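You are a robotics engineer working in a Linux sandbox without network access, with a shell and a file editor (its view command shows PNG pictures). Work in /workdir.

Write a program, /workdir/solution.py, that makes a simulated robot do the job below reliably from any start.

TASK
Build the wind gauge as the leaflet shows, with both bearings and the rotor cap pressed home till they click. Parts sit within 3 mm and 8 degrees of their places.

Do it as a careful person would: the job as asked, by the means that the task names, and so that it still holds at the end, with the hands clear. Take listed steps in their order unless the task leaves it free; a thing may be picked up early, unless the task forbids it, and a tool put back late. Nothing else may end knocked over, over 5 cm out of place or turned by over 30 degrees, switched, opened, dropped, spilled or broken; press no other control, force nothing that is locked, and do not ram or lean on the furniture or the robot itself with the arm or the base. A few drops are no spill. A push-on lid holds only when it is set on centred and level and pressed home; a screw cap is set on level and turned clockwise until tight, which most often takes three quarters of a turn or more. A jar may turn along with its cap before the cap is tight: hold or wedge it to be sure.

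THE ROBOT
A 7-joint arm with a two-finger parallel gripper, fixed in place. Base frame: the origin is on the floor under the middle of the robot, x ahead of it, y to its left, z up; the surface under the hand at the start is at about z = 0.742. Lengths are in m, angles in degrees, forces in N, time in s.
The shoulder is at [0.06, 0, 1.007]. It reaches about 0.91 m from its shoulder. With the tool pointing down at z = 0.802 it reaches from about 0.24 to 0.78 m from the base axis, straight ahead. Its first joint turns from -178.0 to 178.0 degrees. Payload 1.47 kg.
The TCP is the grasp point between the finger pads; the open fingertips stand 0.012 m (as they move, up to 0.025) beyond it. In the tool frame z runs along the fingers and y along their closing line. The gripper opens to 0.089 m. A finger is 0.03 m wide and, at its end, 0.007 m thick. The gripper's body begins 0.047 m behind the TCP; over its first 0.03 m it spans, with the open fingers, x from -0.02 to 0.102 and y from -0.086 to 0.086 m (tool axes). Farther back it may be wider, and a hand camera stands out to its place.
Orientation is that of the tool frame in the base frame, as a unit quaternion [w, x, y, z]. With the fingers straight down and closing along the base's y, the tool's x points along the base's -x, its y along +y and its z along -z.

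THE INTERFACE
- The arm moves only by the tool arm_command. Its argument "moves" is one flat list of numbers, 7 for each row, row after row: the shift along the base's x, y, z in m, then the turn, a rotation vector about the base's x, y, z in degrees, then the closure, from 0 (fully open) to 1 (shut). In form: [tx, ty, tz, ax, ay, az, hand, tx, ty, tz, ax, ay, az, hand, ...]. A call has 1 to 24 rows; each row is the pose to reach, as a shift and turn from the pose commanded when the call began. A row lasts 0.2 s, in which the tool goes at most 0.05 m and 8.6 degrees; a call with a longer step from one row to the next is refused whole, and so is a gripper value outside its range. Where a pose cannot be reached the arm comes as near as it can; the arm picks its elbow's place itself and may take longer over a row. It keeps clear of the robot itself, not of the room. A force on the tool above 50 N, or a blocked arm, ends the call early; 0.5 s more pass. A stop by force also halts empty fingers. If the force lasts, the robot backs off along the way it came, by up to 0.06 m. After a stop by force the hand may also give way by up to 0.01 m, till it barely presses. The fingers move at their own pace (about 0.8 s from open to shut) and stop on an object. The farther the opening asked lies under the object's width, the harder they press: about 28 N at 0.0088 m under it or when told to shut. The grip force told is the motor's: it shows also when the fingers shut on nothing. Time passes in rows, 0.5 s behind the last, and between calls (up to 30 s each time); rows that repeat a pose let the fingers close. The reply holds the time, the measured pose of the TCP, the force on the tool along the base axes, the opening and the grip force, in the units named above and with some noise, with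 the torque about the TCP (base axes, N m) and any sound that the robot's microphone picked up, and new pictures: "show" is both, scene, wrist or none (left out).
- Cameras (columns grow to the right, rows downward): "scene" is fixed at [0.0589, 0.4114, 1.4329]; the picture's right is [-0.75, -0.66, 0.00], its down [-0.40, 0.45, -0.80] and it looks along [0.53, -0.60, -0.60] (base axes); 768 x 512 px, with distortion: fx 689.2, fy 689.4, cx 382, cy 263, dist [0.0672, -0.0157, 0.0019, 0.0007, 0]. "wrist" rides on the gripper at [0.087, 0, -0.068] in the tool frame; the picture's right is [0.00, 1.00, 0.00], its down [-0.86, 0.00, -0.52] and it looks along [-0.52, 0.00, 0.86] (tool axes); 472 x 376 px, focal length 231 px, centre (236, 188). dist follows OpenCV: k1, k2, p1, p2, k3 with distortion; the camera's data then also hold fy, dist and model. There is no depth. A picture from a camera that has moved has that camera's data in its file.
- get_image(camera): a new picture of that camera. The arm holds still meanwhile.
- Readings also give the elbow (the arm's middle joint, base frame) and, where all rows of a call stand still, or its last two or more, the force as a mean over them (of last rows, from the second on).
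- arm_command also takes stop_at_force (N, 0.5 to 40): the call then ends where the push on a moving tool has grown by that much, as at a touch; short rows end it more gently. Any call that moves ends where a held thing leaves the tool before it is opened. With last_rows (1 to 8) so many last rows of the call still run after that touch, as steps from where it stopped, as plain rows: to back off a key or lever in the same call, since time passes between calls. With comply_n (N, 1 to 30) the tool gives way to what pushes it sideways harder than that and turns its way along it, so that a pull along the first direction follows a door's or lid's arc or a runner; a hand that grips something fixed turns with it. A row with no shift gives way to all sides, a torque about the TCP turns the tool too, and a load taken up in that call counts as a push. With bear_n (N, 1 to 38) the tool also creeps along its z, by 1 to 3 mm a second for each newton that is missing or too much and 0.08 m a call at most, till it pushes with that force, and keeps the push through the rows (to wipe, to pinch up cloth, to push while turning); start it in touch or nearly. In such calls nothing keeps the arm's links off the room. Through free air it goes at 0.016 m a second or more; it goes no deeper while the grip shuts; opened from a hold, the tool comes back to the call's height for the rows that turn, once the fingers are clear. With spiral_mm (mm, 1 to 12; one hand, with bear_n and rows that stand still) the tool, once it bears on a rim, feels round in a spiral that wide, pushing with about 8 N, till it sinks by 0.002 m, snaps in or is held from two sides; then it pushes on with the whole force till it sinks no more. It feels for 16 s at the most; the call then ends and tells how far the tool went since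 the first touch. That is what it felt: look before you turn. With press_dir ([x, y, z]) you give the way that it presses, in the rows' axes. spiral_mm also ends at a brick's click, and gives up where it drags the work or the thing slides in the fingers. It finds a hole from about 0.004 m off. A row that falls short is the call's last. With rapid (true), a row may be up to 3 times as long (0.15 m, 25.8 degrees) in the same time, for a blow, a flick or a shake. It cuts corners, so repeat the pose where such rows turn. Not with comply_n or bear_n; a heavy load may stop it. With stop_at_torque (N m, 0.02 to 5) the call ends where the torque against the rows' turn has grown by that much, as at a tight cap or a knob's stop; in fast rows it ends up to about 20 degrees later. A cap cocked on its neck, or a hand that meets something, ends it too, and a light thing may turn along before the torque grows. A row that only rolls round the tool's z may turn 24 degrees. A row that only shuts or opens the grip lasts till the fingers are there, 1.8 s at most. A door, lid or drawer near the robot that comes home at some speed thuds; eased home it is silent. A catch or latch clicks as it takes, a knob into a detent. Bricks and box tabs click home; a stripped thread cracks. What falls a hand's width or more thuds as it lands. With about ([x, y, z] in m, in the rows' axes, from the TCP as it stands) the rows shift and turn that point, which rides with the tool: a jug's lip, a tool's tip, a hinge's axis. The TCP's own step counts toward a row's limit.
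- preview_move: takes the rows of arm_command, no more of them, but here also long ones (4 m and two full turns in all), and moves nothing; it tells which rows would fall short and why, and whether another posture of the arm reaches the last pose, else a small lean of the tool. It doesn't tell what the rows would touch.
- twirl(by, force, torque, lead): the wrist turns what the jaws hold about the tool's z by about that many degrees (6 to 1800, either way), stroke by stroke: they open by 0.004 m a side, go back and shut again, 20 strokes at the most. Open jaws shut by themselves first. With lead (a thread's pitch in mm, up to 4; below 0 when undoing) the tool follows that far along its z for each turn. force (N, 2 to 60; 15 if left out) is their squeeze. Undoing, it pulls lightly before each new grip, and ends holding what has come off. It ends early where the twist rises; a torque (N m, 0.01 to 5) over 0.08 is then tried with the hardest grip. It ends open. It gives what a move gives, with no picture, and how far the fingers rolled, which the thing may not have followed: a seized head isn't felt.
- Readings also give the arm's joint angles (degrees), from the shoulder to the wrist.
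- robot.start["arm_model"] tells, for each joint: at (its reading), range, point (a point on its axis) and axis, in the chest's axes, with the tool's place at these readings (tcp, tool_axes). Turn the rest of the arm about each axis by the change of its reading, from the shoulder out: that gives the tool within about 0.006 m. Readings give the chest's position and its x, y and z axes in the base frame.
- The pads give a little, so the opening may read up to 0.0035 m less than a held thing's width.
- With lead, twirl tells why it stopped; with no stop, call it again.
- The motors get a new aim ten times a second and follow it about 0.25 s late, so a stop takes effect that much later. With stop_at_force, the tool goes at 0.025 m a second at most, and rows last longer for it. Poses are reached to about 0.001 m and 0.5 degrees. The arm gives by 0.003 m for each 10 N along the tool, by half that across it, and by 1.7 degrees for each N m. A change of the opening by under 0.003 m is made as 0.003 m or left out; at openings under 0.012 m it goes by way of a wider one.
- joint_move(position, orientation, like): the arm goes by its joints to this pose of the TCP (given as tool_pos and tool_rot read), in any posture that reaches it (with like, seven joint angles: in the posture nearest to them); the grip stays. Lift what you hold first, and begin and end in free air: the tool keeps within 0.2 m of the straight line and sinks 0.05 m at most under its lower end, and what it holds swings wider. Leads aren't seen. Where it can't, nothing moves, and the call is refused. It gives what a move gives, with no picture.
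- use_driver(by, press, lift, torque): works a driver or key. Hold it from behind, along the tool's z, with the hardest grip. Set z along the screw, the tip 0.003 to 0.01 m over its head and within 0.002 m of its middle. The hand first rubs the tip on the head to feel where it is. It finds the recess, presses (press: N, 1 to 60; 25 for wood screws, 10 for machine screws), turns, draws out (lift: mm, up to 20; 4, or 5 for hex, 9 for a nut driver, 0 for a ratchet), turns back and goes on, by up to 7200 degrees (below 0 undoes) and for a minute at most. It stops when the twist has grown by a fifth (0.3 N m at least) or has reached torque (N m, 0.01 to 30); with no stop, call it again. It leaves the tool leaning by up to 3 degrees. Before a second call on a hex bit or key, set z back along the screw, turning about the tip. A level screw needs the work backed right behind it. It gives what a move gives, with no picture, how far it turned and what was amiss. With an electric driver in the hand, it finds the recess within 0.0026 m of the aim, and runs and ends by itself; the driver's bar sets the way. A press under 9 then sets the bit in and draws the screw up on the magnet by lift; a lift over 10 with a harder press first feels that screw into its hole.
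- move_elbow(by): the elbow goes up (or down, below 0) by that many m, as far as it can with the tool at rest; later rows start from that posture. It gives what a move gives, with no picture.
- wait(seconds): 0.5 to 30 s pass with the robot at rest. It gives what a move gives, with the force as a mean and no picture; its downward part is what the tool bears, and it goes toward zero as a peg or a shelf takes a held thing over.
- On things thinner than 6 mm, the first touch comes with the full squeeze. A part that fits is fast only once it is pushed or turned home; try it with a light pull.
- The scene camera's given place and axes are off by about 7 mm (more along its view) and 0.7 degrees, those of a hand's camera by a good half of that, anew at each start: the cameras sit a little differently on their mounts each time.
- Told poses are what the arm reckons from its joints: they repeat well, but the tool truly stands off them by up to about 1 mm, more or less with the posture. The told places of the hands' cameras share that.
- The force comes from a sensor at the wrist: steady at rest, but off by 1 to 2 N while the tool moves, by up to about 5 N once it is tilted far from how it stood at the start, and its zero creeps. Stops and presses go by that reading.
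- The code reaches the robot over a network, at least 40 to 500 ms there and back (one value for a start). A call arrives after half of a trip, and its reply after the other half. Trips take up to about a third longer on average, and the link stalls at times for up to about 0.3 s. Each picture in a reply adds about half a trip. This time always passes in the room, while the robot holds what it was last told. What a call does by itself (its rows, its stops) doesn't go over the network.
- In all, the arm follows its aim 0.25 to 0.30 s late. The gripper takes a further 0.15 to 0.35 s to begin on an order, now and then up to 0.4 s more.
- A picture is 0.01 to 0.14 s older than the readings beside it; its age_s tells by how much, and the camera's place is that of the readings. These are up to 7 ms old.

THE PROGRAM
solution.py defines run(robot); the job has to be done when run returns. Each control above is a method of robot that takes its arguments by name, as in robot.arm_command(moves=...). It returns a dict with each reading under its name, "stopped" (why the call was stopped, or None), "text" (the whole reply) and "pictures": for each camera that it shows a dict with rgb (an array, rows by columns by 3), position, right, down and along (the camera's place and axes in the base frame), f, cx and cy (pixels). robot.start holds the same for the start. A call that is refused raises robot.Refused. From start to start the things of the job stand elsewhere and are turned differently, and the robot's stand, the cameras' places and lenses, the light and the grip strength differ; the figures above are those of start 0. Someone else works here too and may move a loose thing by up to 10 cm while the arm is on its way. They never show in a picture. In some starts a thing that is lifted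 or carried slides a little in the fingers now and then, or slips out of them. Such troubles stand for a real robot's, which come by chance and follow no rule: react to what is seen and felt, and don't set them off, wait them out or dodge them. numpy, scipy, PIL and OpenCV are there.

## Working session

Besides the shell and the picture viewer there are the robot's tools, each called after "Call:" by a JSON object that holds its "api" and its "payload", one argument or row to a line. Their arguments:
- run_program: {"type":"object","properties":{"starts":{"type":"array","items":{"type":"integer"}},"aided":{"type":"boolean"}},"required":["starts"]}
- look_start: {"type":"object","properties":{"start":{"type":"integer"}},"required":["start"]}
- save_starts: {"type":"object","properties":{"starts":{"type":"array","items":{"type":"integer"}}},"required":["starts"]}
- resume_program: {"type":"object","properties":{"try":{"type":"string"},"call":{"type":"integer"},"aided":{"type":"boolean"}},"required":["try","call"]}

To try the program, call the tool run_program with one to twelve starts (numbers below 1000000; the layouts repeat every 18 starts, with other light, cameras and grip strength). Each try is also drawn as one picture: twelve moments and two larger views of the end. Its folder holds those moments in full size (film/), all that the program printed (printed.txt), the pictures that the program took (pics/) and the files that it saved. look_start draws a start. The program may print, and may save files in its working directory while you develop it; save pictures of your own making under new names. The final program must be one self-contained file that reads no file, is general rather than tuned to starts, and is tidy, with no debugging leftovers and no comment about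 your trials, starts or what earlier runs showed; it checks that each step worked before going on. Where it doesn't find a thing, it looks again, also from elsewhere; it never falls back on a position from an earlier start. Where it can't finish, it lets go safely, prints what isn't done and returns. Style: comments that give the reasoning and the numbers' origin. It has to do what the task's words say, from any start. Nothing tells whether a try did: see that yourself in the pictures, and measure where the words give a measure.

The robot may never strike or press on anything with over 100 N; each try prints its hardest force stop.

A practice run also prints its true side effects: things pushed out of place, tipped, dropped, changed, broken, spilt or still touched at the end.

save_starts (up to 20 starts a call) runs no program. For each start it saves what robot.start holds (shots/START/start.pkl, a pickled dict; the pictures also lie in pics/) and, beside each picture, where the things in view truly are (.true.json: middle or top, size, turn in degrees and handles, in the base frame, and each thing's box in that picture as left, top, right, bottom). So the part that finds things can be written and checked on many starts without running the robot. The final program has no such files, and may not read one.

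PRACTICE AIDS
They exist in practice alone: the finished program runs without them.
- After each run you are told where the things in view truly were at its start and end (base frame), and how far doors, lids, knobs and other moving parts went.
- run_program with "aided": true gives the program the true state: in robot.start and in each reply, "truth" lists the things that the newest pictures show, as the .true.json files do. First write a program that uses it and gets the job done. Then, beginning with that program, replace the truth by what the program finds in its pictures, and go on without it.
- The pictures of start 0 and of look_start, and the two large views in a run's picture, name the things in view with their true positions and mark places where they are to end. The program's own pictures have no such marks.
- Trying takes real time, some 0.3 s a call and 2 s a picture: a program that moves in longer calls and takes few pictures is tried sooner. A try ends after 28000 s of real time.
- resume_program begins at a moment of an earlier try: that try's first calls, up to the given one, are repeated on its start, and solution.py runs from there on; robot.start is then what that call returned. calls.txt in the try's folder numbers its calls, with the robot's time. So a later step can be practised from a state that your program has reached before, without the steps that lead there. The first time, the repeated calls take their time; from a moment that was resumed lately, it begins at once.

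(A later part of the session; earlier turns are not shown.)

```bash
cd /workdir; for R in $(ls -d runs/* | tail -3); do echo $R; grep -E "^mount|==|!!|TROUBLE|FAILED|result|Error" $R/printed.txt | tr -s ' ' | cut -c1-260; done
```

```text
runs/009_start13
mount [ 1.8 -1.3 -6.6][ 0. 0. -0.] stand [700.4 69.7 749.1][ -0. -0. -75.4] 0.8302888870239258
== rotor bearing 43.5
 result [0.1 0.8 0.3][ 1.2 -0.5 27.5] 0.95
== vane bearing 129.6
 result [0.4 0.4 0.3][ 0.4 -0.7 13.7] 0.97
== hub 219.8
 result [ 0.4 0.1 -0.7][-0.5 0.1 0. ] 0.86
== first scoop 297.8
 result [0.9 0. 0.2][-0.3 3.7 0.1] 0.84
== second scoop 370.5
 result [0.8 0.4 0.2][0.1 4.8 0.1] 0.82
== third scoop 448.1
 result [0.6 0.2 0.3][1.8 4.2 1. ] 0.81
== cap 534.5
 result [-0. 0.2 -0.8][ 1.4 -0.3 -22.4] 0.89
== vane 620.5
 result [ 0.3 1.1 -0.9][ 2.4 -0.7 -0. ] 0.79
== fin 701.5
 result [-0.2 0.2 0.8][ 1.2 -0.1 -0.1] 0.91
runs/009_start17
mount [ 2.7 0.2 -1.5][-0.6 0.1 0. ] stand [ 655.8 -186.7 733.2][ -0. -0. -103.7] 0.7786391973495483
== rotor bearing 38.5
 result [-0. 1.2 0.7][ 2.2 -0.7 43.6] 0.84
== vane bearing 112.4
 result [0.5 0.8 0.7][ 1.1 -0.4 29.1] 0.73
== hub 188.2
 result [-0.2 0.7 -1.2][-0.9 -0.2 0.2] 0.78
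== first scoop 257.1
 result [ 0.8 -0.4 0.9][-1. 3.5 -0.2] 0.81
== second scoop 325.7
 result [0.2 0.1 0.6][-1.4 4.9 -1.3] 0.64
== third scoop 392.2
 result [0.7 0.4 0.8][2.5 4.8 0.2] 0.75
== cap 465.8
TROUBLE the fingers did not close on the cap
runs/009_start7
mount [2.9 2.8 4.3][ 0.3 -0. -0.1] stand [ 653.4 -195. 731. ][ 0. 0. -92.7] 0.837253749370575
== rotor bearing 44.8
 result [0.2 0.6 0.3][ 1.4 -0.4 23.5] 0.92
== vane bearing 136.1
 result [ 0.2 0.2 -0.6][0.8 0.5 9.7] 0.95
== hub 226.2
 result [-0.2 0.2 -0.6][-0.3 -0.1 0.1] 0.87
== first scoop 307.9
 result [-1.3 -0.1 0.4][-0.2 1.4 -0.1] 0.55
== second scoop 383.0
 result [ 0.9 -0. -0.5][ 1.7 5.4 -0.6] 0.81
== third scoop 461.9
 result [-0.6 0.5 -0.3][ 1.1 1.5 -1. ] 0.63
== cap 546.3
 result [-0.2 0.5 0.1][ 0.6 -0.6 -26.2] 0.8
== vane 628.6
TROUBLE the vane is out of reach
```

```bash
cd /workdir && ls -la . src runs && wc -l src/*.py aided.py dev.py && cat src/a_geom.py src/b_shapes.py
```

```text
.:
total 128
drwxr-xr-x  8 agent agent  4096 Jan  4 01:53 .
drwxr-xr-x 22 root  root   4096 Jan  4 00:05 ..
-rw-r--r--  1 agent agent  1462 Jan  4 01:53 aided.py
-rw-r--r--  1 agent agent   515 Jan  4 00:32 crop.py
-rw-r--r--  1 agent agent  1674 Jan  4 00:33 dev.py
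-rw-r--r--  1 agent agent  3721 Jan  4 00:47 dims.pkl
-rw-r--r--  1 agent agent  5937 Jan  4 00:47 dims.py
-rw-r--r--  1 agent agent  2684 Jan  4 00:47 dims2.py
-rw-r--r--  1 agent agent  4559 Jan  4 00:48 exp1.py
-rw-r--r--  1 agent agent  1269 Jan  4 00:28 kin.py
-rw-r--r--  1 agent agent  2076 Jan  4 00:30 lib0.py
-rw-r--r--  1 agent agent  2455 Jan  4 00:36 lib1.py
-rw-r--r--  1 agent agent   739 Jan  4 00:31 mont.py
drwxr-xr-x  2 agent agent  4096 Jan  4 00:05 pics
drwxr-xr-x 12 agent agent  4096 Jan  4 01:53 runs
drwxr-xr-x 20 agent agent  4096 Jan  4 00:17 shots
-rw-r--r--  1 agent agent 36613 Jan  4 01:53 solution.py
drwxr-xr-x  2 agent agent  4096 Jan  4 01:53 src
drwxr-xr-x  3 agent agent  4096 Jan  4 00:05 start0
-rw-r--r--  1 agent agent  3486 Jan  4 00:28 t.py
drwxr-xr-x  2 agent agent  4096 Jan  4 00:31 v

runs:
total 48
drwxr-xr-x 12 agent agent 4096 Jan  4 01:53 .
drwxr-xr-x  8 agent agent 4096 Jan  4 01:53 ..
drwxr-xr-x  4 agent agent 4096 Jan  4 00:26 002_start0
drwxr-xr-x  4 agent agent 4096 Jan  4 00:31 003_start0
drwxr-xr-x  4 agent agent 4096 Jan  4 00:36 004_start0
drwxr-xr-x  4 agent agent 4096 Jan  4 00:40 005_start0
drwxr-xr-x  4 agent agent 4096 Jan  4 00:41 006_start0
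drwxr-xr-x  4 agent agent 4096 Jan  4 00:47 007_start0
drwxr-xr-x  4 agent agent 4096 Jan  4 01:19 008_start0
drwxr-xr-x  4 agent agent 4096 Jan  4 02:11 009_start13
drwxr-xr-x  4 agent agent 4096 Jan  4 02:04 009_start17
drwxr-xr-x  4 agent agent 4096 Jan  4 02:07 009_start7

src:
total 56
drwxr-xr-x 2 agent agent  4096 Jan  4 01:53 .
drwxr-xr-x 8 agent agent  4096 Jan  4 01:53 ..
-rw-r--r-- 1 agent agent  6482 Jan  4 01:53 a_geom.py
-rw-r--r-- 1 agent agent  2158 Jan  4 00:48 b_shapes.py
-rw-r--r-- 1 agent agent  7347 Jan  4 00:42 c_vision.py
-rw-r--r-- 1 agent agent  5334 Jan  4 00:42 e_arm.py
-rw-r--r-- 1 agent agent 12518 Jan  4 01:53 f_job.py
-rw-r--r-- 1 agent agent  1312 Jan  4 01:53 x_dbg.py
  175 src/a_geom.py
   57 src/b_shapes.py
  143 src/c_vision.py
  128 src/e_arm.py
  268 src/f_job.py
   23 src/x_dbg.py
   29 aided.py
   27 dev.py
  850 total
import cv2
import numpy as np
from scipy.ndimage import map_coordinates
from scipy.spatial import ConvexHull
from scipy.spatial.transform import Rotation

MM = 0.001
UP = np.array([0.0, 0.0, 1.0])


# ---------------------------------------------------------------- poses (4 x 4 matrices)

def shift(x=0.0, y=0.0, z=0.0):
    T = np.eye(4)
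    T[:3, 3] = x, y, z
    return T


def turn(x=0.0, y=0.0, z=0.0):
    """A rotation vector in degrees as a pose."""
    T = np.eye(4)
    T[:3, :3] = Rotation.from_rotvec([x, y, z], degrees=True).as_matrix()
    return T


def inv(T):
    return np.linalg.inv(T)


def apply(T, points):
    return np.asarray(points) @ T[:3, :3].T + T[:3, 3]


def rotvec(R):
    return Rotation.from_matrix(R[:3, :3]).as_rotvec(degrees=True)


def yaw_of(T):
    return np.degrees(np.arctan2(T[1, 0] - T[0, 1], T[0, 0] + T[1, 1]))


def tilt_of(T):
    return np.degrees(np.arccos(np.clip(T[2, 2], -1, 1)))


def upright(position, yaw):
    return shift(*position) @ turn(z=yaw)


def wrap(angle, period=360.0):
    return (angle + period / 2) % period - period / 2


def unit(v):
    v = np.asarray(v, float)
    return v / np.maximum(np.linalg.norm(v, axis=-1, keepdims=True), 1e-12)


# ---------------------------------------------------------------- edge models

class Shape:
    """A thing's edges as points with tangents, and convex solids that hide edges.

    It is built from sizes in mm and answers in m.
    """

    def __init__(self, spacing=1.5):
        self.spacing = spacing
        self.points, self.tangents = np.zeros((0, 3)), np.zeros((0, 3))
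        self.solids, self.cones, self.domes = [], [], []

    def _steps(self, length):
        n = max(2, int(round(length / self.spacing)))
        return (np.arange(n)[:, None] + 0.5) / n

    def _add(self, points, tangents):
        self.points = np.vstack([self.points, points * MM])
        self.tangents = np.vstack([self.tangents, np.broadcast_to(tangents, points.shape)])

    @staticmethod
    def _spokes(axis, fractions):
        u = unit(np.cross(axis, [0.3, 0.5, 0.1]))
        return np.cos(2 * np.pi * fractions) * u + np.sin(2 * np.pi * fractions) * np.cross(axis, u)

    def solid(self, corners):
        corners = np.asarray(corners, float) * MM
        planes = np.unique(np.round(ConvexHull(corners).equations, 6), axis=0)
        self.solids.append((planes, corners))
        return self

    def line(self, a, b):
        a, b = np.array(a, float), np.array(b, float)
        self._add(a + (b - a) * self._steps(np.linalg.norm(b - a)), unit(b - a))
        return self

    def loop(self, corners):
        for a, b in zip(corners, np.roll(corners, 1, axis=0)):
            self.line(a, b)
        return self

    def circle(self, centre, radius, axis=UP):
        spokes = self._spokes(axis, self._steps(2 * np.pi * radius))
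        self._add(centre + radius * spokes, np.cross(axis, spokes))
        return self

    def prism(self, corners, depth):
        corners = np.array(corners, float)
        for corner in corners:
            self.line(corner, corner + depth)
        return self.loop(corners).loop(corners + depth).solid(np.vstack([corners, corners + depth]))

    def box(self, x0, x1, half_width, z0, z1):
        return self.prism(rectangle(x0, x1, half_width, z0), [0, 0, z1 - z0])

    def cone(self, a, b, radius_a, radius_b):
        a, b = np.array(a, float), np.array(b, float)
        spokes = self._spokes(unit(b - a), np.arange(24)[:, None] / 24)
        self.cones.append((a, b, radius_a, radius_b))
        return self.solid(np.vstack([a + radius_a * spokes, b + radius_b * spokes]))

    def cylinder(self, radius, z0, z1, x=0.0):
        self.circle([x, 0, z0], radius).circle([x, 0, z1], radius)
        return self.cone([x, 0, z0], [x, 0, z1], radius, radius)

    def dome(self, centre, radius, axis):
        centre, axis = np.array(centre, float), np.array(axis, float)
        spokes = self._spokes(axis, np.arange(16)[:, None] / 16)
        rings = [np.cos(a) * spokes + np.sin(a) * axis for a in np.radians([0, 22, 45, 67, 85])]
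        self.domes.append((centre, radius, axis))
        return self.circle(centre, radius, axis).solid(centre + radius * np.vstack(rings))

    def edges(self, eye):
        """The sharp edges, and the outlines of the round surfaces as seen from eye."""
        seen = Shape(self.spacing)
        seen.points, seen.tangents = self.points, self.tangents
        for a, b, radius_a, radius_b in self.cones:
            axis, ray = unit(b - a), eye / MM - a
            across = ray - axis * (ray @ axis)
            radius_at_eye = radius_a + (radius_b - radius_a) * (ray @ axis) / np.linalg.norm(b - a)
            cos = radius_at_eye / max(np.linalg.norm(across), 1e-9)
            if abs(cos) < 0.8:
                for side in (-1, 1):
                    spoke = cos * unit(across) + side * np.sqrt(1 - cos ** 2) * np.cross(axis, unit(across))
                    seen.line(a + radius_a * spoke, b + radius_b * spoke)
        for centre, radius, axis in self.domes:
            ray = eye / MM - centre
            cos = min(radius / np.linalg.norm(ray), 1.0)
            spokes = self._spokes(unit(ray), self._steps(2 * np.pi * radius))
            normals = cos * unit(ray) + np.sqrt(1 - cos ** 2) * spokes
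            on_dome = normals @ axis > 0
            seen._add(centre + radius * normals[on_dome], np.cross(unit(ray), spokes[on_dome]))
        return seen.points, seen.tangents

    def hides(self, points, eye, margin):
        """Which points lie behind one of the solids, these being grown by margin."""
        hidden = np.zeros(len(points), bool)
        for planes, _ in self.solids:
            outside = points @ planes[:, :3].T + planes[:, 3] - margin
            rate = (eye - points) @ planes[:, :3].T
            rate[np.abs(rate) < 1e-12] = 1e-12
            cut = -outside / rate
            enter = np.where(rate < 0, cut, 0).max(axis=1, initial=0)
            leave = np.where(rate > 0, cut, 1).min(axis=1, initial=1)
            hidden |= enter < leave
        return hidden

    def distance(self, points):
        """About how far the nearest of the points is from the solids; below zero inside."""
        return min((points @ planes[:, :3].T + planes[:, 3]).max(axis=1).min() for planes, _ in self.solids)


def rectangle(x0, x1, half_width, z):
    return np.array([[x0, -half_width, z], [x1, -half_width, z], [x1, half_width, z], [x0, half_width, z]], float)


# The kit's parts. All sizes are in mm, measured by fitting these models to close pictures.
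# Each part's x runs along the gauge's arm, from its SPEED end to its DIRECTION end.

def stand_shape():
    """Origin on the table, under the middle of the arm."""
    shape = Shape(3.0).box(-75, 75, 55, 0, 13).box(-129, 129, 11.2, 46, 62)
    shape.spacing = 1.5
    for x in (-110, 110):
        shape.cylinder(20, 62, 92, x).circle([x, 0, 92], 15.2)
    return shape


def bearing_shape():
    """Origin in the middle of the lower face."""
    shape = Shape().cylinder(15, 0, 14)
    for radius in (12.4, 7.8, 4.9):
        shape.circle([0, 0, 14], radius)
    return shape


def hub_shape():
    """Origin in the middle of the face with the three sockets."""
    shape = Shape().cylinder(23.9, -15.9, 0).cylinder(4.7, -43.5, -16)
    shape.circle([0, 0, 0], 6.9).cone([0, 0, 0], [0, 0, 9.3], 6.9, 6.9).circle([0, 0, 9.8], 6.4)
    shape.cone([0, 0, 10], [0, 0, 17.6], 3.9, 3.9).circle([0, 0, 18.1], 3.4)
    for angle in (0, 120, 240):
        shape.loop(apply(turn(z=angle), rectangle(8.55, 18.4, 4.9, 0)))
    return shape


def scoop_shape():
    """Origin where the peg meets the bar."""
    shape = Shape(1.0).box(-4.9, 35, 5.8, 0.4, 9.6).box(-4.7, 4.7, 4.7, -11.6, 0)
    return shape.dome([55.8, 0, 4.9], 20.8, [0, 1, 0])


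def cap_shape():
    """Origin in the middle of the lower face."""
    shape = Shape().circle([0, 0, 0], 14.9).cone([0, 0, 0], [0, 0, 12.5], 15, 15)
    return shape.circle([0, 0, 14.5], 13.6)


def vane_shape():
    """Origin where the shaft meets the boss."""
    shape = Shape().cylinder(11.8, 0, 19.4).cylinder(4.7, -27.5, 0)
    shape.box(-49.8, 41.8, 5.9, 6, 17.8).box(41.8, 82.8, 5.9, 5.5, 18.1)
    shape.cone([-50, 0, 12], [-61, 0, 12], 7.3, 7.3).cone([-63, 0, 12], [-78, 0, 12], 7.0, 0.5)
    shape.spacing = 1.0
    return shape.loop(rectangle(46.05, 78.55, 1.85, 18.1))


def fin_shape():
    """Origin where the middle of the tab meets the blade."""
    blade = [[-20.1, -1.5, 0], [23.8, -1.5, 0], [40.2, -1.5, 55.3], [12.9, -1.5, 55.3]]
    return Shape(1.0).prism(blade, [0, 3, 0]).box(-15.7, 15.7, 1.5, -9.5, 0)
```

```bash
cd /workdir && cat src/c_vision.py src/e_arm.py
```

```text
# ---------------------------------------------------------------- measuring in pictures

def finger_tip(width):
    """How far the fingertips stand beyond the TCP: 12 mm when open, 25 mm at most, on 55 mm links."""
    return np.sqrt(0.055 ** 2 - (width / 2 - 0.009) ** 2) - 0.030


def hand_shape(width):
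    """The fingers, their links and the palm in the tool frame, as things that hide edges."""
    shape, half, tip = Shape(), width / 2 / MM, finger_tip(width) / MM
    for side in (-1, 1):
        pad = [(half, tip), (half + 7, tip), (half, tip - 50), (half + 18, tip - 45)]
        link = [(half + 2, tip - 45), (half + 26, tip - 42), (half + 36, tip - 62), (50, -90), (8, -90)]
        for outline, reach in ((pad, 16), (link, 20)):
            shape.solid([(x, side * y, z) for y, z in outline for x in (-reach, reach)])
    return shape.solid([(x, y, z) for x in (-38, 38) for y in (-60, 60) for z in (-51, -100)])


class View:
    """A picture of the hand camera, with the told poses of camera and tool."""

    def __init__(self, reply):
        picture = reply['pictures']['wrist']
        self.rgb = picture['rgb'].astype(np.float32)
        self.f = picture['f']
        self.centre = np.array([picture['cx'], picture['cy']]) - 0.5  # pixel middles are whole numbers here
        self.camera = shift(*picture['position'])
        axes = np.array([picture['right'], picture['down'], picture['along']]).T
        self.camera[:3, :3] = Rotation.from_matrix(axes).as_matrix()
        self.tool = reply['tool']
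        self.hand = hand_shape(reply['width'])
        # The weakest brightness slope that counts as an edge, from the picture's own grain.
        smooth = cv2.blur(self.rgb, (1, 3))
        self.faint = max(1.5, 2.2 * np.median(np.linalg.norm(smooth[:, 2:] - smooth[:, :-2], axis=2)) / 2)

    def pixels(self, points):
        return self.centre + self.f * points[..., :2] / np.maximum(points[..., 2:], 1e-3)

    def inside(self, pixels, border):
        size = np.array(self.rgb.shape[1::-1])
        return np.all((pixels > border) & (pixels < size - 1 - border), axis=-1)

    def colours(self, pixels):
        rows_columns = np.moveaxis(pixels[..., ::-1], -1, 0)
        return np.stack([map_coordinates(self.rgb[..., c], rows_columns, order=1, mode='nearest')
                         for c in range(3)], axis=-1)

    def edge_offsets(self, pixels, normals, reach):
        """How far along each normal the likeliest edge lies (pixels), and how clear it is (0 to 1)."""
        steps = np.arange(-reach - 1.5, reach + 1.75, 0.5)
        along = normals[:, ::-1] * [1, -1]
        line = pixels[:, None] + steps[:, None] * normals[:, None]
        profile = sum(self.colours(line + k * along[:, None]) for k in (-1, 0, 1)) / 3
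        slope = np.linalg.norm(profile[:, 4:] - profile[:, :-4], axis=2) / 2
        before, here, after = slope[:, :-2], slope[:, 1:-1], slope[:, 2:]
        steps = steps[3:-3]
        clear = np.clip(1 - self.faint / np.maximum(here, 1e-6), 0, 1) * (here >= before) * (here > after)
        best = np.argmax(clear * np.sqrt(here) * np.exp(-(steps / reach) ** 2), axis=1)
        pick = np.arange(len(pixels)), best
        bend = np.minimum(before[pick] - 2 * here[pick] + after[pick], -1e-6)
        return steps[best] + np.clip(0.25 * (before[pick] - after[pick]) / bend, -0.5, 0.5), clear[pick]


class Body:
    """A shape at a pose: in the base frame, or in the tool frame while it is held."""

    def __init__(self, shape, pose, held=False):
        self.shape, self.pose, self.held = shape, pose, held

    def pose_in(self, view):
        return view.tool @ self.pose if self.held else self.pose


def visible_edges(body, view, mount, others=()):
    """The body's edge points that the view can see: their index, place, pixel and normal in the picture."""
    camera, pose = view.camera @ mount, body.pose_in(view)
    eye = apply(inv(pose), camera[:3, 3])
    points, tangents = body.shape.edges(eye)
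    to_camera = inv(camera) @ pose
    ahead = apply(to_camera, points)
    pixels = view.pixels(ahead)
    step = view.pixels(apply(to_camera, points + 0.1 * MM * tangents)) - pixels
    end_on = np.linalg.norm(step, axis=1) < 0.3 * 0.1 * MM * view.f / np.maximum(ahead[:, 2], 1e-3)
    keep = (ahead[:, 2] > 0.03) & view.inside(pixels, 3) & ~end_on
    keep[keep] = ~body.shape.hides(points[keep], eye, -0.15 * MM)
    covers = [(view.hand, view.tool, 1.5 * MM)]
    covers += [(other.shape, other.pose_in(view), -0.15 * MM) for other in others if other is not body]
    for shape, place, margin in covers:
        local = inv(place) @ pose
        keep[keep] = ~shape.hides(apply(local, points[keep]), apply(local, eye), margin)
    return np.flatnonzero(keep), points[keep], pixels[keep], unit(step[keep])[:, ::-1] * [1, -1]


def fit(free, views, mount, scene=(), reaches=(5, 4, 3, 2, 2, 1.5), mount_doubt=None):
    """Move the bodies until their edges lie on those in the views; returns the camera's mount.

    free holds pairs of a body and the doubt about its present pose (mm along and degrees about
    its own axes). With mount_doubt the camera's place on the hand is fitted as well.
    """
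    bodies = [body for body, _ in free]
    doubts = [doubt for _, doubt in free] + [mount_doubt or (0,) * 6]
    scale = np.tile([MM] * 3 + [np.pi / 180] * 3, len(doubts))
    prior = 1 / (np.maximum(np.concatenate(doubts), 1e-4) * scale) ** 2
    moved = np.zeros(len(prior))
    for reach in reaches:
        normal, pull = np.diag(prior), -prior * moved
        for view in views:
            for k, body in enumerate(bodies):
                _, points, pixels, normals = visible_edges(body, view, mount, [*bodies, *scene])
                if len(points) < 8:
                    continue
                offsets, weights = view.edge_offsets(pixels, normals, reach)
                weights /= (1 + (offsets / max(0.5, reach / 2.5)) ** 2) ** 2
                to_camera = inv(view.camera @ mount) @ body.pose_in(view)
                ahead = apply(to_camera, points)
                by_camera = np.c_[normals, -(normals * ahead[:, :2]).sum(axis=1) / ahead[:, 2]]
                by_camera *= view.f / ahead[:, 2:]
                by_body = by_camera @ to_camera[:3, :3]
                J = np.zeros((len(points), len(prior)))
                J[:, 6 * k:6 * k + 6] = np.c_[by_body, np.cross(points, by_body)]
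                J[:, -6:] = -np.c_[by_camera, np.cross(ahead, by_camera)]
                normal += J.T @ (J * weights[:, None])
                pull += J.T @ (weights * offsets)
        step = np.linalg.solve(normal, pull)
        moved += step
        steps = [shift(*s[:3]) @ turn(*np.degrees(s[3:])) for s in step.reshape(-1, 6)]
        for body, change in zip(bodies, steps):
            body.pose = body.pose @ change
        mount = mount @ steps[-1]
    return mount


def support(body, views, mount, scene=()):
    """The share of the body's visible edges that the views really show within a pixel."""
    found = []
    for view in views:
        _, _, pixels, normals = visible_edges(body, view, mount, scene)
        if len(pixels):
            offsets, clear = view.edge_offsets(pixels, normals, 2.5)
            found.extend((np.abs(offsets) < 0.8) * np.minimum(2 * clear, 1))
    return float(np.mean(found)) if len(found) >= 20 else 0.0


# ---------------------------------------------------------------- moving the arm

FULL_WIDTH = 0.0888
SHOULDER = np.array([0.06, 0.0, 1.007])


class Trouble(Exception):
    """A step did not go as planned."""


class Lost(Trouble):
    """The part is no longer between the fingers."""


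def tool_pose(position, side, lean=0.0):
    """Fingers down with the camera toward the azimuth side; lean swings the fingertips that way."""
    return shift(*position) @ turn(z=side) @ turn(y=-lean) @ turn(x=180)


def bearing_of(position):
    return np.degrees(np.arctan2(position[1] - SHOULDER[1], position[0] - SHOULDER[0]))


def stretch(tool):
    """The distance from shoulder to wrist that a tool pose needs; the arm model allows 0.648 m.

    The wrist lies 0.247 m behind the TCP and 0.076 m off the tool's axis, on whichever side is nearest.
    """
    axis = tool[:3, 2]
    reach = tool[:3, 3] - 0.247 * axis - SHOULDER
    return np.hypot(reach @ axis, np.linalg.norm(reach - axis * (reach @ axis)) - 0.076)


def split_pose(tool):
    """Position, lean (a rotation vector) and roll, for moves that never cross the last joint's stop.

    That stop is met with the camera turned toward the shoulder, so the roll is counted from the far side.
    """
    axis = np.cross(-UP, tool[:3, 2])
    lean = unit(axis) * np.degrees(np.arctan2(np.linalg.norm(axis), -tool[2, 2]))
    outward = bearing_of(tool[:3, 3])
    side = outward + wrap(yaw_of(turn(*-lean) @ tool @ turn(x=180)) - outward)
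    return np.r_[tool[:3, 3], lean[:2], side]


def join_pose(values):
    return shift(*values[:3]) @ turn(*values[3:5]) @ turn(z=values[5]) @ turn(x=180)


class Arm:
    """Moves to absolute poses, and keeps track of the commanded pose that the rows count from."""

    def __init__(self, robot):
        self.robot = robot
        self.sounds = []
        self.closure = 1 - min(robot.start['width'] / FULL_WIDTH, 1.0)
        self._read(robot.start)
        self.aim = self.tool.copy()
        self.lens = inv(self.tool) @ View(self.reply).camera

    def _read(self, reply):
        w, x, y, z = reply['tool_rot']
        self.tool = shift(*reply['tool_pos'])
        self.tool[:3, :3] = Rotation.from_quat([x, y, z, w]).as_matrix()
        self.width, self.squeeze = reply['width'], reply['grip_force']
        self.force = np.array(reply.get('mean force', reply['ft_force']))
        self.reply = dict(reply, tool=self.tool)
        if reply.get('heard'):
            self.sounds.append(str(reply['heard']))

    def send(self, poses, **options):
        """Run one row for each pose; True if a force or a lost part ended the call early."""
        rows = [[*(pose - self.aim)[:3, 3], *rotvec(pose @ inv(self.aim)), self.closure] for pose in poses]
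        self._read(self.robot.arm_command(moves=[float(x) for row in rows for x in row], **options))
        stopped = bool(self.reply['stopped'])
        short = 'out of reach' in self.reply['text']
        self.aim = self.tool.copy() if stopped or short else poses[-1].copy()
        if short and not stopped and np.linalg.norm((poses[-1] - self.tool)[:3, 3]) > 3 * MM:
            raise Trouble('a pose is out of reach')
        return stopped

    def move(self, goal, step=0.04, swing=8.0, **options):
        """Go straight to the goal in rows of at most step m and swing degrees; True if stopped on the way."""
        a, b = split_pose(self.aim), split_pose(goal)
        rows = int(max(np.linalg.norm((b - a)[:3]) / step, 1.05 * np.linalg.norm((b - a)[3:]) / swing)) + 1
        while True:
            poses = [join_pose(a + (b - a) * k / rows) for k in range(rows + 1)]
            if all(np.linalg.norm(rotvec(p @ inv(q))) < 8.5 for p, q in zip(poses, poses[1:])):
                break
            rows += 1
        return any(self.send(poses[k:k + 24], **options) for k in range(1, rows + 1, 24))

    def travel(self, goal, **options):
        """A move through what should be free air."""
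        if self.move(goal, **options):
            raise Trouble('a move was stopped: ' + self.reply['stopped'])

    def rest(self, rows=2, **options):
        self.send([self.aim] * rows, **options)

    def nudge(self, by):
        """A small shift that ends at rest, so that the force reading is a steady mean."""
        return self.send([shift(*by) @ self.aim] * 3)

    def trim(self, goal, tolerance=0.25 * MM, tries=5):
        """Bring the measured pose sideways onto the goal; the joints move in steps worth up to 0.8 mm."""
        for _ in range(tries):
            miss = (goal - self.tool)[:3, 3] * [1, 1, 0]
            if np.linalg.norm(miss) < tolerance:
                return
            self.send([shift(*0.7 * miss) @ self.aim])

    def grip(self, width):
        self.closure = float(np.clip(1 - width / FULL_WIDTH, 0, 1))
        self.rest(3)

    def look(self):
        self.rest(1, show='wrist')
        return View(self.reply)

    def swing_to(self, goal):
        """Go by the joints to the goal, with the elbow up and the last joint in the middle of its range."""
        x, y, z, w = Rotation.from_matrix(goal[:3, :3]).as_quat()
        like = [float(bearing_of(goal[:3, 3])), 0, 0, 100, 0, 70, 0]
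        self._read(self.robot.joint_move(position=goal[:3, 3].tolist(), orientation=[w, x, y, z], like=like))
        self.aim = self.tool.copy()
```

```bash
cd /workdir && cat src/f_job.py src/x_dbg.py aided.py dev.py
```

```text
# ---------------------------------------------------------------- the job

CARRY_HEIGHT = 0.23   # TCP over the table: a hanging shaft then clears the finished rotor by 25 mm
MOST_STRETCH = 0.640  # leaves the elbow bent by about 18 degrees


class Kind:
    """What is known about one sort of part.

    width: between the fingers. pinch: where the fingertips end on it. tip: the middle of the end
    that goes in first. travel: how far it goes in. period: the turn after which it looks the same
    again (0 if round). clicks: whether it has to be pressed home.
    """

    def __init__(self, name, shape, width, pinch, tip, travel, period, clicks=False):
        self.name, self.shape, self.period, self.clicks = name, shape, period, clicks
        self.width, self.pinch, self.travel = width * MM, np.array(pinch) * MM, travel * MM
        self.tip = tip * MM * UP


BEARING = Kind('bearing', bearing_shape(), 30, (0, 0, 6), 0, 4, 0, clicks=True)
HUB = Kind('hub', hub_shape(), 48, (0, 0, -19), -43.5, 25, 120)
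SCOOP = Kind('scoop', scoop_shape(), 12, (17, 0, 1.8), -11.6, 11.6, 360)
CAP = Kind('cap', cap_shape(), 30, (0, 0, 2.5), 0, 6.5, 0, clicks=True)
VANE = Kind('vane', vane_shape(), 24, (0, 0, 1.5), -27.5, 25, 360)
FIN = Kind('fin', fin_shape(), 3, (12, 0, 10), -9.5, 9.5, 360)


class Step:
    """One part's place: seat is its pose in its parent's frame once it is set in."""

    def __init__(self, name, kind, parent, seat):
        self.name, self.kind, self.parent, self.seat = name, kind, parent, seat


# The leaflet's steps 2 to 7. Bearings and cap stop 1 mm short of home until they are pressed.
STEPS = [Step('rotor bearing', BEARING, 'stand', shift(-0.110, 0, 0.088)),
         Step('vane bearing', BEARING, 'stand', shift(0.110, 0, 0.088)),
         Step('hub', HUB, 'stand', shift(-0.110, 0, 0.1195)),
         Step('first scoop', SCOOP, 'hub', shift(0.0135)),
         Step('second scoop', SCOOP, 'hub', turn(z=-120) @ shift(0.0135)),
         Step('third scoop', SCOOP, 'hub', turn(z=120) @ shift(0.0135)),
         Step('cap', CAP, 'hub', shift(z=0.0115)),
         Step('vane', VANE, 'stand', shift(0.110, 0, 0.1033)),
         Step('fin', FIN, 'vane', shift(0.0623, 0, 0.0181))]


def within_reach(tool, limit=0.63):
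    """The pose, drawn in toward the shoulder as far as the arm's length demands."""
    inward = unit((SHOULDER - tool[:3, 3]) * [1, 1, 0])
    for _ in range(200):
        if stretch(tool) <= limit:
            break
        tool = shift(*2 * MM * inward) @ tool
    return tool


def at_height(tool, z):
    return shift(z=z - tool[2, 3]) @ tool


class Builder:
    def __init__(self, robot):
        self.arm = Arm(robot)
        self.mount = np.eye(4)  # the hand camera's true pose in the frame of its told one
        self.table = 0.742      # the task's figure, until the stand has been measured
        self.built = {}

    # ---- getting about

    def go_over(self, goal):
        """Rise, cross at carrying height and come down to the goal."""
        arm, height = self.arm, self.table + CARRY_HEIGHT
        if np.linalg.norm((goal - arm.aim)[:2, 3]) > 0.07:
            for pose in (arm.aim, goal):
                if pose[2, 3] < height - 5 * MM:
                    arm.travel(within_reach(at_height(pose, height)))
        arm.travel(goal)

    def viewpoint(self, target, distance, side=0.0, lean=20.0):
        """A pose that aims the camera at the target; side counts from the direction away from the robot."""
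        tool = tool_pose([0, 0, 0], bearing_of(target) + side, lean)
        return within_reach(shift(*(target - apply(tool @ self.arm.lens, [0, 0, distance]))) @ tool)

    def look_at(self, target, distance, side=0.0, lean=20.0):
        self.go_over(self.viewpoint(target, distance, side, lean))
        return self.arm.look()

    # ---- measuring

    def calibrate(self):
        """Views of the stand from all round give its pose and the camera's true place on the hand."""
        stand, views = self.built['stand'], []
        for x, distance, side, lean in ((0, .25, 0, 25), (-.08, .18, 80, 0), (-.08, .18, 150, -10),
                                        (0.08, .18, 0, 0), (0.08, .18, -80, 10), (0.06, .18, -150, -5)):
            views.append(self.look_at(apply(stand.pose, [x, 0, 0.092]), distance, side, lean))
        free = [(stand, (10, 10, 10, 0, 0, 5))]
        fit(free, views[:1], self.mount, reaches=(12, 8, 6, 4, 3))
        self.mount = fit(free, views, self.mount, reaches=(14, 14, 12, 10, 8, 8, 6, 6, 4, 4, 3, 3, 2, 2, 2, 1.5, 1.5),
                         mount_doubt=(5, 5, 5, 0.6, 0.6, 0.6))
        self.table = stand.pose[2, 3]
        print('mount', show(self.mount), 'stand', show(stand.pose), support(stand, views, self.mount))  # DBG

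    def refit_gauge(self, views, names=(), extra=()):
        """Measure the stand anew, carrying along all that is built on it, and then the named parts."""
        stand = self.built['stand']
        before = stand.pose.copy()
        scene = [*self.built.values(), *extra]
        fit([(stand, (3, 3, 0.3, 0, 0, 2))], views, self.mount, scene)
        for name, body in self.built.items():
            if body is not stand:
                body.pose = stand.pose @ inv(before) @ body.pose
            if name in names and body is not stand:
                fit([(body, (1.5, 1.5, 0.3, 2, 2, 5))], views, self.mount, scene)

    # ---- taking a part

    def plan_grasp(self, kind, part):
        """The tool's pose in the part's frame: as upright as the arm's reach allows."""
        outward = bearing_of(part.pose[:3, 3]) - yaw_of(part.pose)
        if kind in (SCOOP, FIN):
            choices = [(abs(lean - (-12 if kind is FIN else 0)), 180, lean) for lean in range(-36, 37, 3)]
        elif kind is VANE:
            choices = [(abs(lean) + 3 * abs(side), side, lean) for lean in range(0, 46, 3) for side in (0, 6, 12)]
        else:
            choices = [(lean, outward, lean) for lean in range(0, 37, 3)]
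        for _, side, lean in sorted(choices):
            pinch = kind.pinch + 0.012 * abs(np.sin(np.radians(lean))) * UP
            grasp = tool_pose(pinch, side, lean) @ shift(z=-finger_tip(kind.width))
            level = upright(part.pose[:3, 3], yaw_of(part.pose))
            if stretch(shift(z=0.035) @ level @ grasp) < MOST_STRETCH:
                print('  grasp', side, lean, round(stretch(level @ grasp), 3))  # DBG
                return grasp
        raise Trouble(f'the {kind.name} is out of reach')

    def pick(self, kind):
        arm = self.arm
        part = self.find(kind)
        grasp = self.plan_grasp(kind, part)
        spin = 2 if kind.period else 0
        rock = 1 if kind.period else 0

        def goal():
            return upright(part.pose[:3, 3], yaw_of(part.pose)) @ grasp

        self.go_over(within_reach(shift(z=0.07) @ goal(), MOST_STRETCH))
        arm.grip(kind.width + 0.024)
        view = arm.look()
        fit([(part, (1, 1, 0.3, rock, rock, spin))], [view], self.mount)
        print('  hover', show(part.pose), round(support(part, [view], self.mount), 2)); truth(arm, kind.name, part.pose)  # DBG
        arm.travel(shift(z=0.03) @ goal(), stop_at_force=6)
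        arm.travel(goal(), stop_at_force=6)
        arm.trim(goal(), 0.4 * MM, 3)
        view = arm.look(); print('  at', round(support(part, [view], self.mount), 2)); truth(arm, kind.name, part.pose)  # DBG
        arm.grip(0)
        if abs(arm.width - kind.width + 0.5 * MM) > 2 * MM:
            raise Trouble(f'the fingers did not close on the {kind.name}')
        part.pose, part.held = inv(arm.tool) @ upright(part.pose[:3, 3], yaw_of(part.pose)), True
        part.pose[1, 3] = 0  # the fingers centre it
        arm.travel(shift(z=0.035) @ arm.aim, step=0.006)
        return part

    # ---- setting it in

    def line_up(self, step, part):
        """Hover over the seat, measuring part and seat in the same pictures; returns the seated tool pose."""
        arm, kind, parent = self.arm, step.kind, self.built[step.parent]

        def seated():
            seat = parent.pose @ step.seat
            if not kind.period:
                seat = seat @ turn(z=wrap(bearing_of(seat[:3, 3]) - split_pose(seat @ inv(part.pose))[5]))
            return seat @ inv(part.pose), seat[:3, 2]

        views = []
        nominal = part.pose.copy()  # DBG
        for gap in (0.02, 0.004):
            goal, axis = seated()
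            self.go_over(shift(*axis * (kind.travel + gap)) @ goal)
            views.append(arm.look())
            self.refit_gauge(views, [step.parent], [part])
            fit([(part, (1, 1, 0.3, 0.5, 0.5, 1 if kind.period else 0))], views, self.mount, self.built.values())
            print('  held', show(inv(nominal) @ part.pose), round(support(part, views[-1:], self.mount), 2), arm.width, 'par', show(parent.pose), round(support(parent, views[-1:], self.mount, [part, *self.built.values()]), 2)); truth(arm, kind.name, arm.tool @ part.pose)  # DBG
        return seated()

    def insert(self, kind, goal, axis):
        """Feel the part into its seat; True if it went all the way."""
        arm = self.arm
        start = shift(*axis * (kind.travel + 1.5 * MM)) @ goal
        arm.travel(start)
        arm.trim(start)
        arm.rest(4)
        free = arm.force
        out = ''  # DBG
        stuck = 0
        for _ in range(45):
            force = arm.force - free
            push = force @ axis
            side = force - push * axis
            miss = (arm.tool - goal)[:3, 3]
            left = miss @ axis
            out += f' {np.round(miss / MM, 1)}F{force.round(1)}' if np.linalg.norm(force) > 1.2 else ' .'  # DBG
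            if push > 3 and left < 1.5 * MM:
                print('  in', out)  # DBG
                return True
            stuck = stuck + 1 if push > 2.5 else 0
            if stuck > 5 or left < -8 * MM:
                break
            give = unit(side) * min(0.35 * MM * max(np.linalg.norm(side) - 0.4, 0), 0.7 * MM)
            entered = kind.travel - left > 3 * MM
            down = np.clip(left, 1.2 * MM, 4 * MM) if entered and push < 1 else 1.2 * MM
            arm.nudge(give - axis * (down if push < 3 else 0))
        print('  FAILED', out)  # DBG
        return False

    def press(self, step):
        """Push a bearing or the cap home with the shut fingertips."""
        arm, body = self.arm, self.built[step.name]
        top = apply(body.pose, [0, 0, 0.014 if step.kind is BEARING else 0.016])
        start = tool_pose(top + (finger_tip(0) + 2 * MM) * UP, bearing_of(top))
        inward = unit((SHOULDER - top) * [1, 1, 0])
        arm.grip(0)
        arm.travel(start, step=0.01)
        arm.rest(3)
        free = arm.force
        arm.nudge(-3 * MM * UP)
        out = ''  # DBG
        for _ in range(20):
            force = arm.force - free
            out += f' {force.round(0)}'  # DBG
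            if 'snap' in ' '.join(arm.sounds) or force[2] > 41:
                break
            arm.nudge(0.15 * MM * force * [1, 1, 0] + 3 * MM * (0.2 * inward - UP))
        print('  press', out, arm.sounds, ((arm.tool - start)[:3, 3] / MM).round(1))  # DBG
        arm.travel(start, step=0.005)
        arm.travel(shift(z=0.03) @ start)

    def do(self, step):
        arm, kind = self.arm, step.kind
        part = self.pick(kind)
        arm.sounds = []
        for _ in range(4):
            goal, axis = self.line_up(step, part)
            if self.insert(kind, goal, axis):
                break
        else:
            raise Trouble(f'the {step.name} does not go in')
        part.pose, part.held = arm.tool @ part.pose, False
        self.built[step.name] = part
        arm.nudge(1.5 * MM * axis)
        arm.grip(kind.width + 0.012)
        arm.travel(shift(z=0.06 if kind is FIN else 0.03) @ arm.aim, step=0.01)
        if kind.clicks:
            self.press(step)
        arm.grip(FULL_WIDTH)
        centre = apply(part.pose, kind.shape.points.mean(axis=0))
        views = [self.look_at(centre, 0.19 if kind is FIN else 0.17, side, lean) for side, lean in ((0, 5), (-70, 20))]
        self.refit_gauge(views, [step.parent, step.name])
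        print('  result', show(inv(self.built[step.parent].pose @ step.seat) @ part.pose), round(support(part, views, self.mount, self.built.values()), 2)); truth(arm, kind.name, part.pose)  # DBG

    def build(self):
        self.survey()
        self.calibrate()
        for step in STEPS:
            print('==', step.name, self.arm.reply['clock'])  # DBG
            self.do(step)


import pickle
np.set_printoptions(suppress=True,linewidth=200)
def show(T): return f'{np.round(T[:3,3]*1000,1)}{np.round(rotvec(T),1)}'
MID=dict(bearing=[0,0,.007],hub=[0,0,-.0125],scoop=[.036,.0075,.005],cap=[0,0,.008],vane=[.0025,0,-.0036],fin=[.01,0,.023],arm=[0,0,.046])
def things(a,name): return [t for t in a.reply.get('truth',[]) if t['name'].endswith(name)]
def truth(a,name,pose):
    c=apply(pose,MID[name]); ts=things(a,name)
    if ts:
        t=min(ts,key=lambda t:np.linalg.norm(c-t['centre'])); print('     T',t['centre'],t['yaw'],t['tilt'],'err',((c-t['centre'])*1000).round(1),round(wrap(yaw_of(pose)-t['yaw']),1))
LOG=[]; SEEN={}
_look=Arm.look
def look(self):
    import sys
    v=_look(self); f=sys._getframe(1); v.n=len(LOG)
    LOG.append(dict(tag=f.f_code.co_name+'<'+f.f_back.f_code.co_name,width=self.width,tool=self.tool,clock=self.reply['clock'],truth=self.reply.get('truth'),cam=v.camera[:3,3].copy()))
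    return v
Arm.look=look
_read=Arm._read
def read(self,r):
    _read(self,r)
    if r.get('heard') and r['heard']!='snap' or (r['stopped'] and 'as much as was asked' not in r['stopped']) or 'out of reach' in r['text']:
        print('  !!',r['clock'],r['tool_pos'],r['width'],r.get('heard'),r['stopped'],[l for l in r['text'].split('\n') if 'out of reach' in l])
Arm._read=read
def true_pose(t,name): return upright(t['centre'],t['yaw'])@shift(*-np.array(MID[name]))
def survey(self):
    a=self.arm; self.known={}
    for k,az in enumerate((30,-5,-40)):
        p=self.viewpoint(apply(turn(z=az),[.6,0,self.table])+[.06,0,0],.42,0,25)
        a.swing_to(p) if k==0 else a.travel(p)
        a.look()
        for n in MID:
            if things(a,n): self.known[n]=things(a,n)
    self.built['stand']=Body(stand_shape(),true_pose(self.known['arm'][0],'arm'))
def find(self,kind):
    def best():
        ts=things(self.arm,kind.name) or self.known[kind.name]
        ts=[t for t in ts if t['centre'][2]<self.table+.07] or self.known[kind.name]
        return min(ts,key=lambda t:np.hypot(*t['centre'][:2]))
    self.look_at(np.array(best()['centre']),.28,0,25)
    vs=[self.look_at(np.array(best()['centre']),.19,s,l) for s,l in((-40,30),(0,10))]
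    b=Body(kind.shape,true_pose(best(),kind.name)); r=1 if kind.period else 0
    fit([(b,(3,3,2,r,r,3*r))],vs,self.mount); print('  found',show(b.pose),round(support(b,vs,self.mount),2)); truth(self.arm,kind.name,b.pose)
    return b
Builder.survey=survey; Builder.find=find
def run(robot):
    b=Builder(robot)
    try: b.build()
    except Trouble as e:
        print('TROUBLE',e); b.arm.rest(5); b.arm.rest(1,show='both')
        for t in b.arm.reply['truth']: print(t['name'],t['centre'],t.get('yaw'),t.get('tilt'))
    pickle.dump((LOG,b.mount),open('log.pkl','wb'))
    print('\n'*1500)
import json,glob,os,pickle,sys
for _f in ('a_geom','b_shapes','c_vision','d_find'):
    if os.path.exists(f'/workdir/src/{_f}.py'): exec(open(f'/workdir/src/{_f}.py').read())
np.set_printoptions(precision=4,suppress=True,linewidth=170)
CAM_T=shift(0.0859,-0.0018,-0.0669); CAM_T[:3,:3]=np.array([[0,1,0],[-0.8557,0,-0.5175],[-0.5175,0,0.8557]]).T
def loadview(run,i,width=0.0888):
    p=json.load(open(f'{run}/pics/{i:03d}_wrist.json')); p['rgb']=cv2.imread(f'{run}/pics/{i:03d}_wrist.png')[...,::-1].copy()
    v=View({'pictures':{'wrist':p},'tool':None,'width':width}); v.tool=v.camera@inv(CAM_T); v.n=i
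    return v
def overlay(view,bodies,mount,sc=3,crop=None,g=0.6,half=None):
    im=(255*(view.rgb[...,::-1]/255.)**g).astype(np.uint8)
    im=cv2.resize(im,None,fx=sc,fy=sc,interpolation=cv2.INTER_CUBIC)
    for b in bodies:
        _,_,px,_=visible_edges(b,view,mount,bodies)
        for p in (px+0.5)*sc-0.5: cv2.circle(im,(int(round(p[0])),int(round(p[1]))),1 if sc>=3 else 0,(0,255,0),-1)
    if crop is not None:
        c=view.pixels(apply(inv(view.camera@mount),crop))
        h=half or 60; c=np.clip(c,h,np.array([472,376])-h).astype(int)
        im=im[int((c[1]-h)*sc):int((c[1]-h)*sc)+int(2*h*sc),int((c[0]-h)*sc):int((c[0]-h)*sc)+int(2*h*sc)].copy()
    cv2.putText(im,str(getattr(view,'n','')),(5,20),0,0.6,(0,255,255),2)
    return im
def sheet(ims,cols,f='v/a.png'):
    ims=list(ims)
    while len(ims)%cols: ims.append(ims[0]*0)
    cv2.imwrite(f,np.vstack([np.hstack(ims[i:i+cols]) for i in range(0,len(ims),cols)]))
def small(x): return shift(*x[:3])@turn(*np.degrees(x[3:]))
def show(T): return f'{np.round(T[:3,3]*1000,2)} {np.round(rotvec(T),2)}'
```

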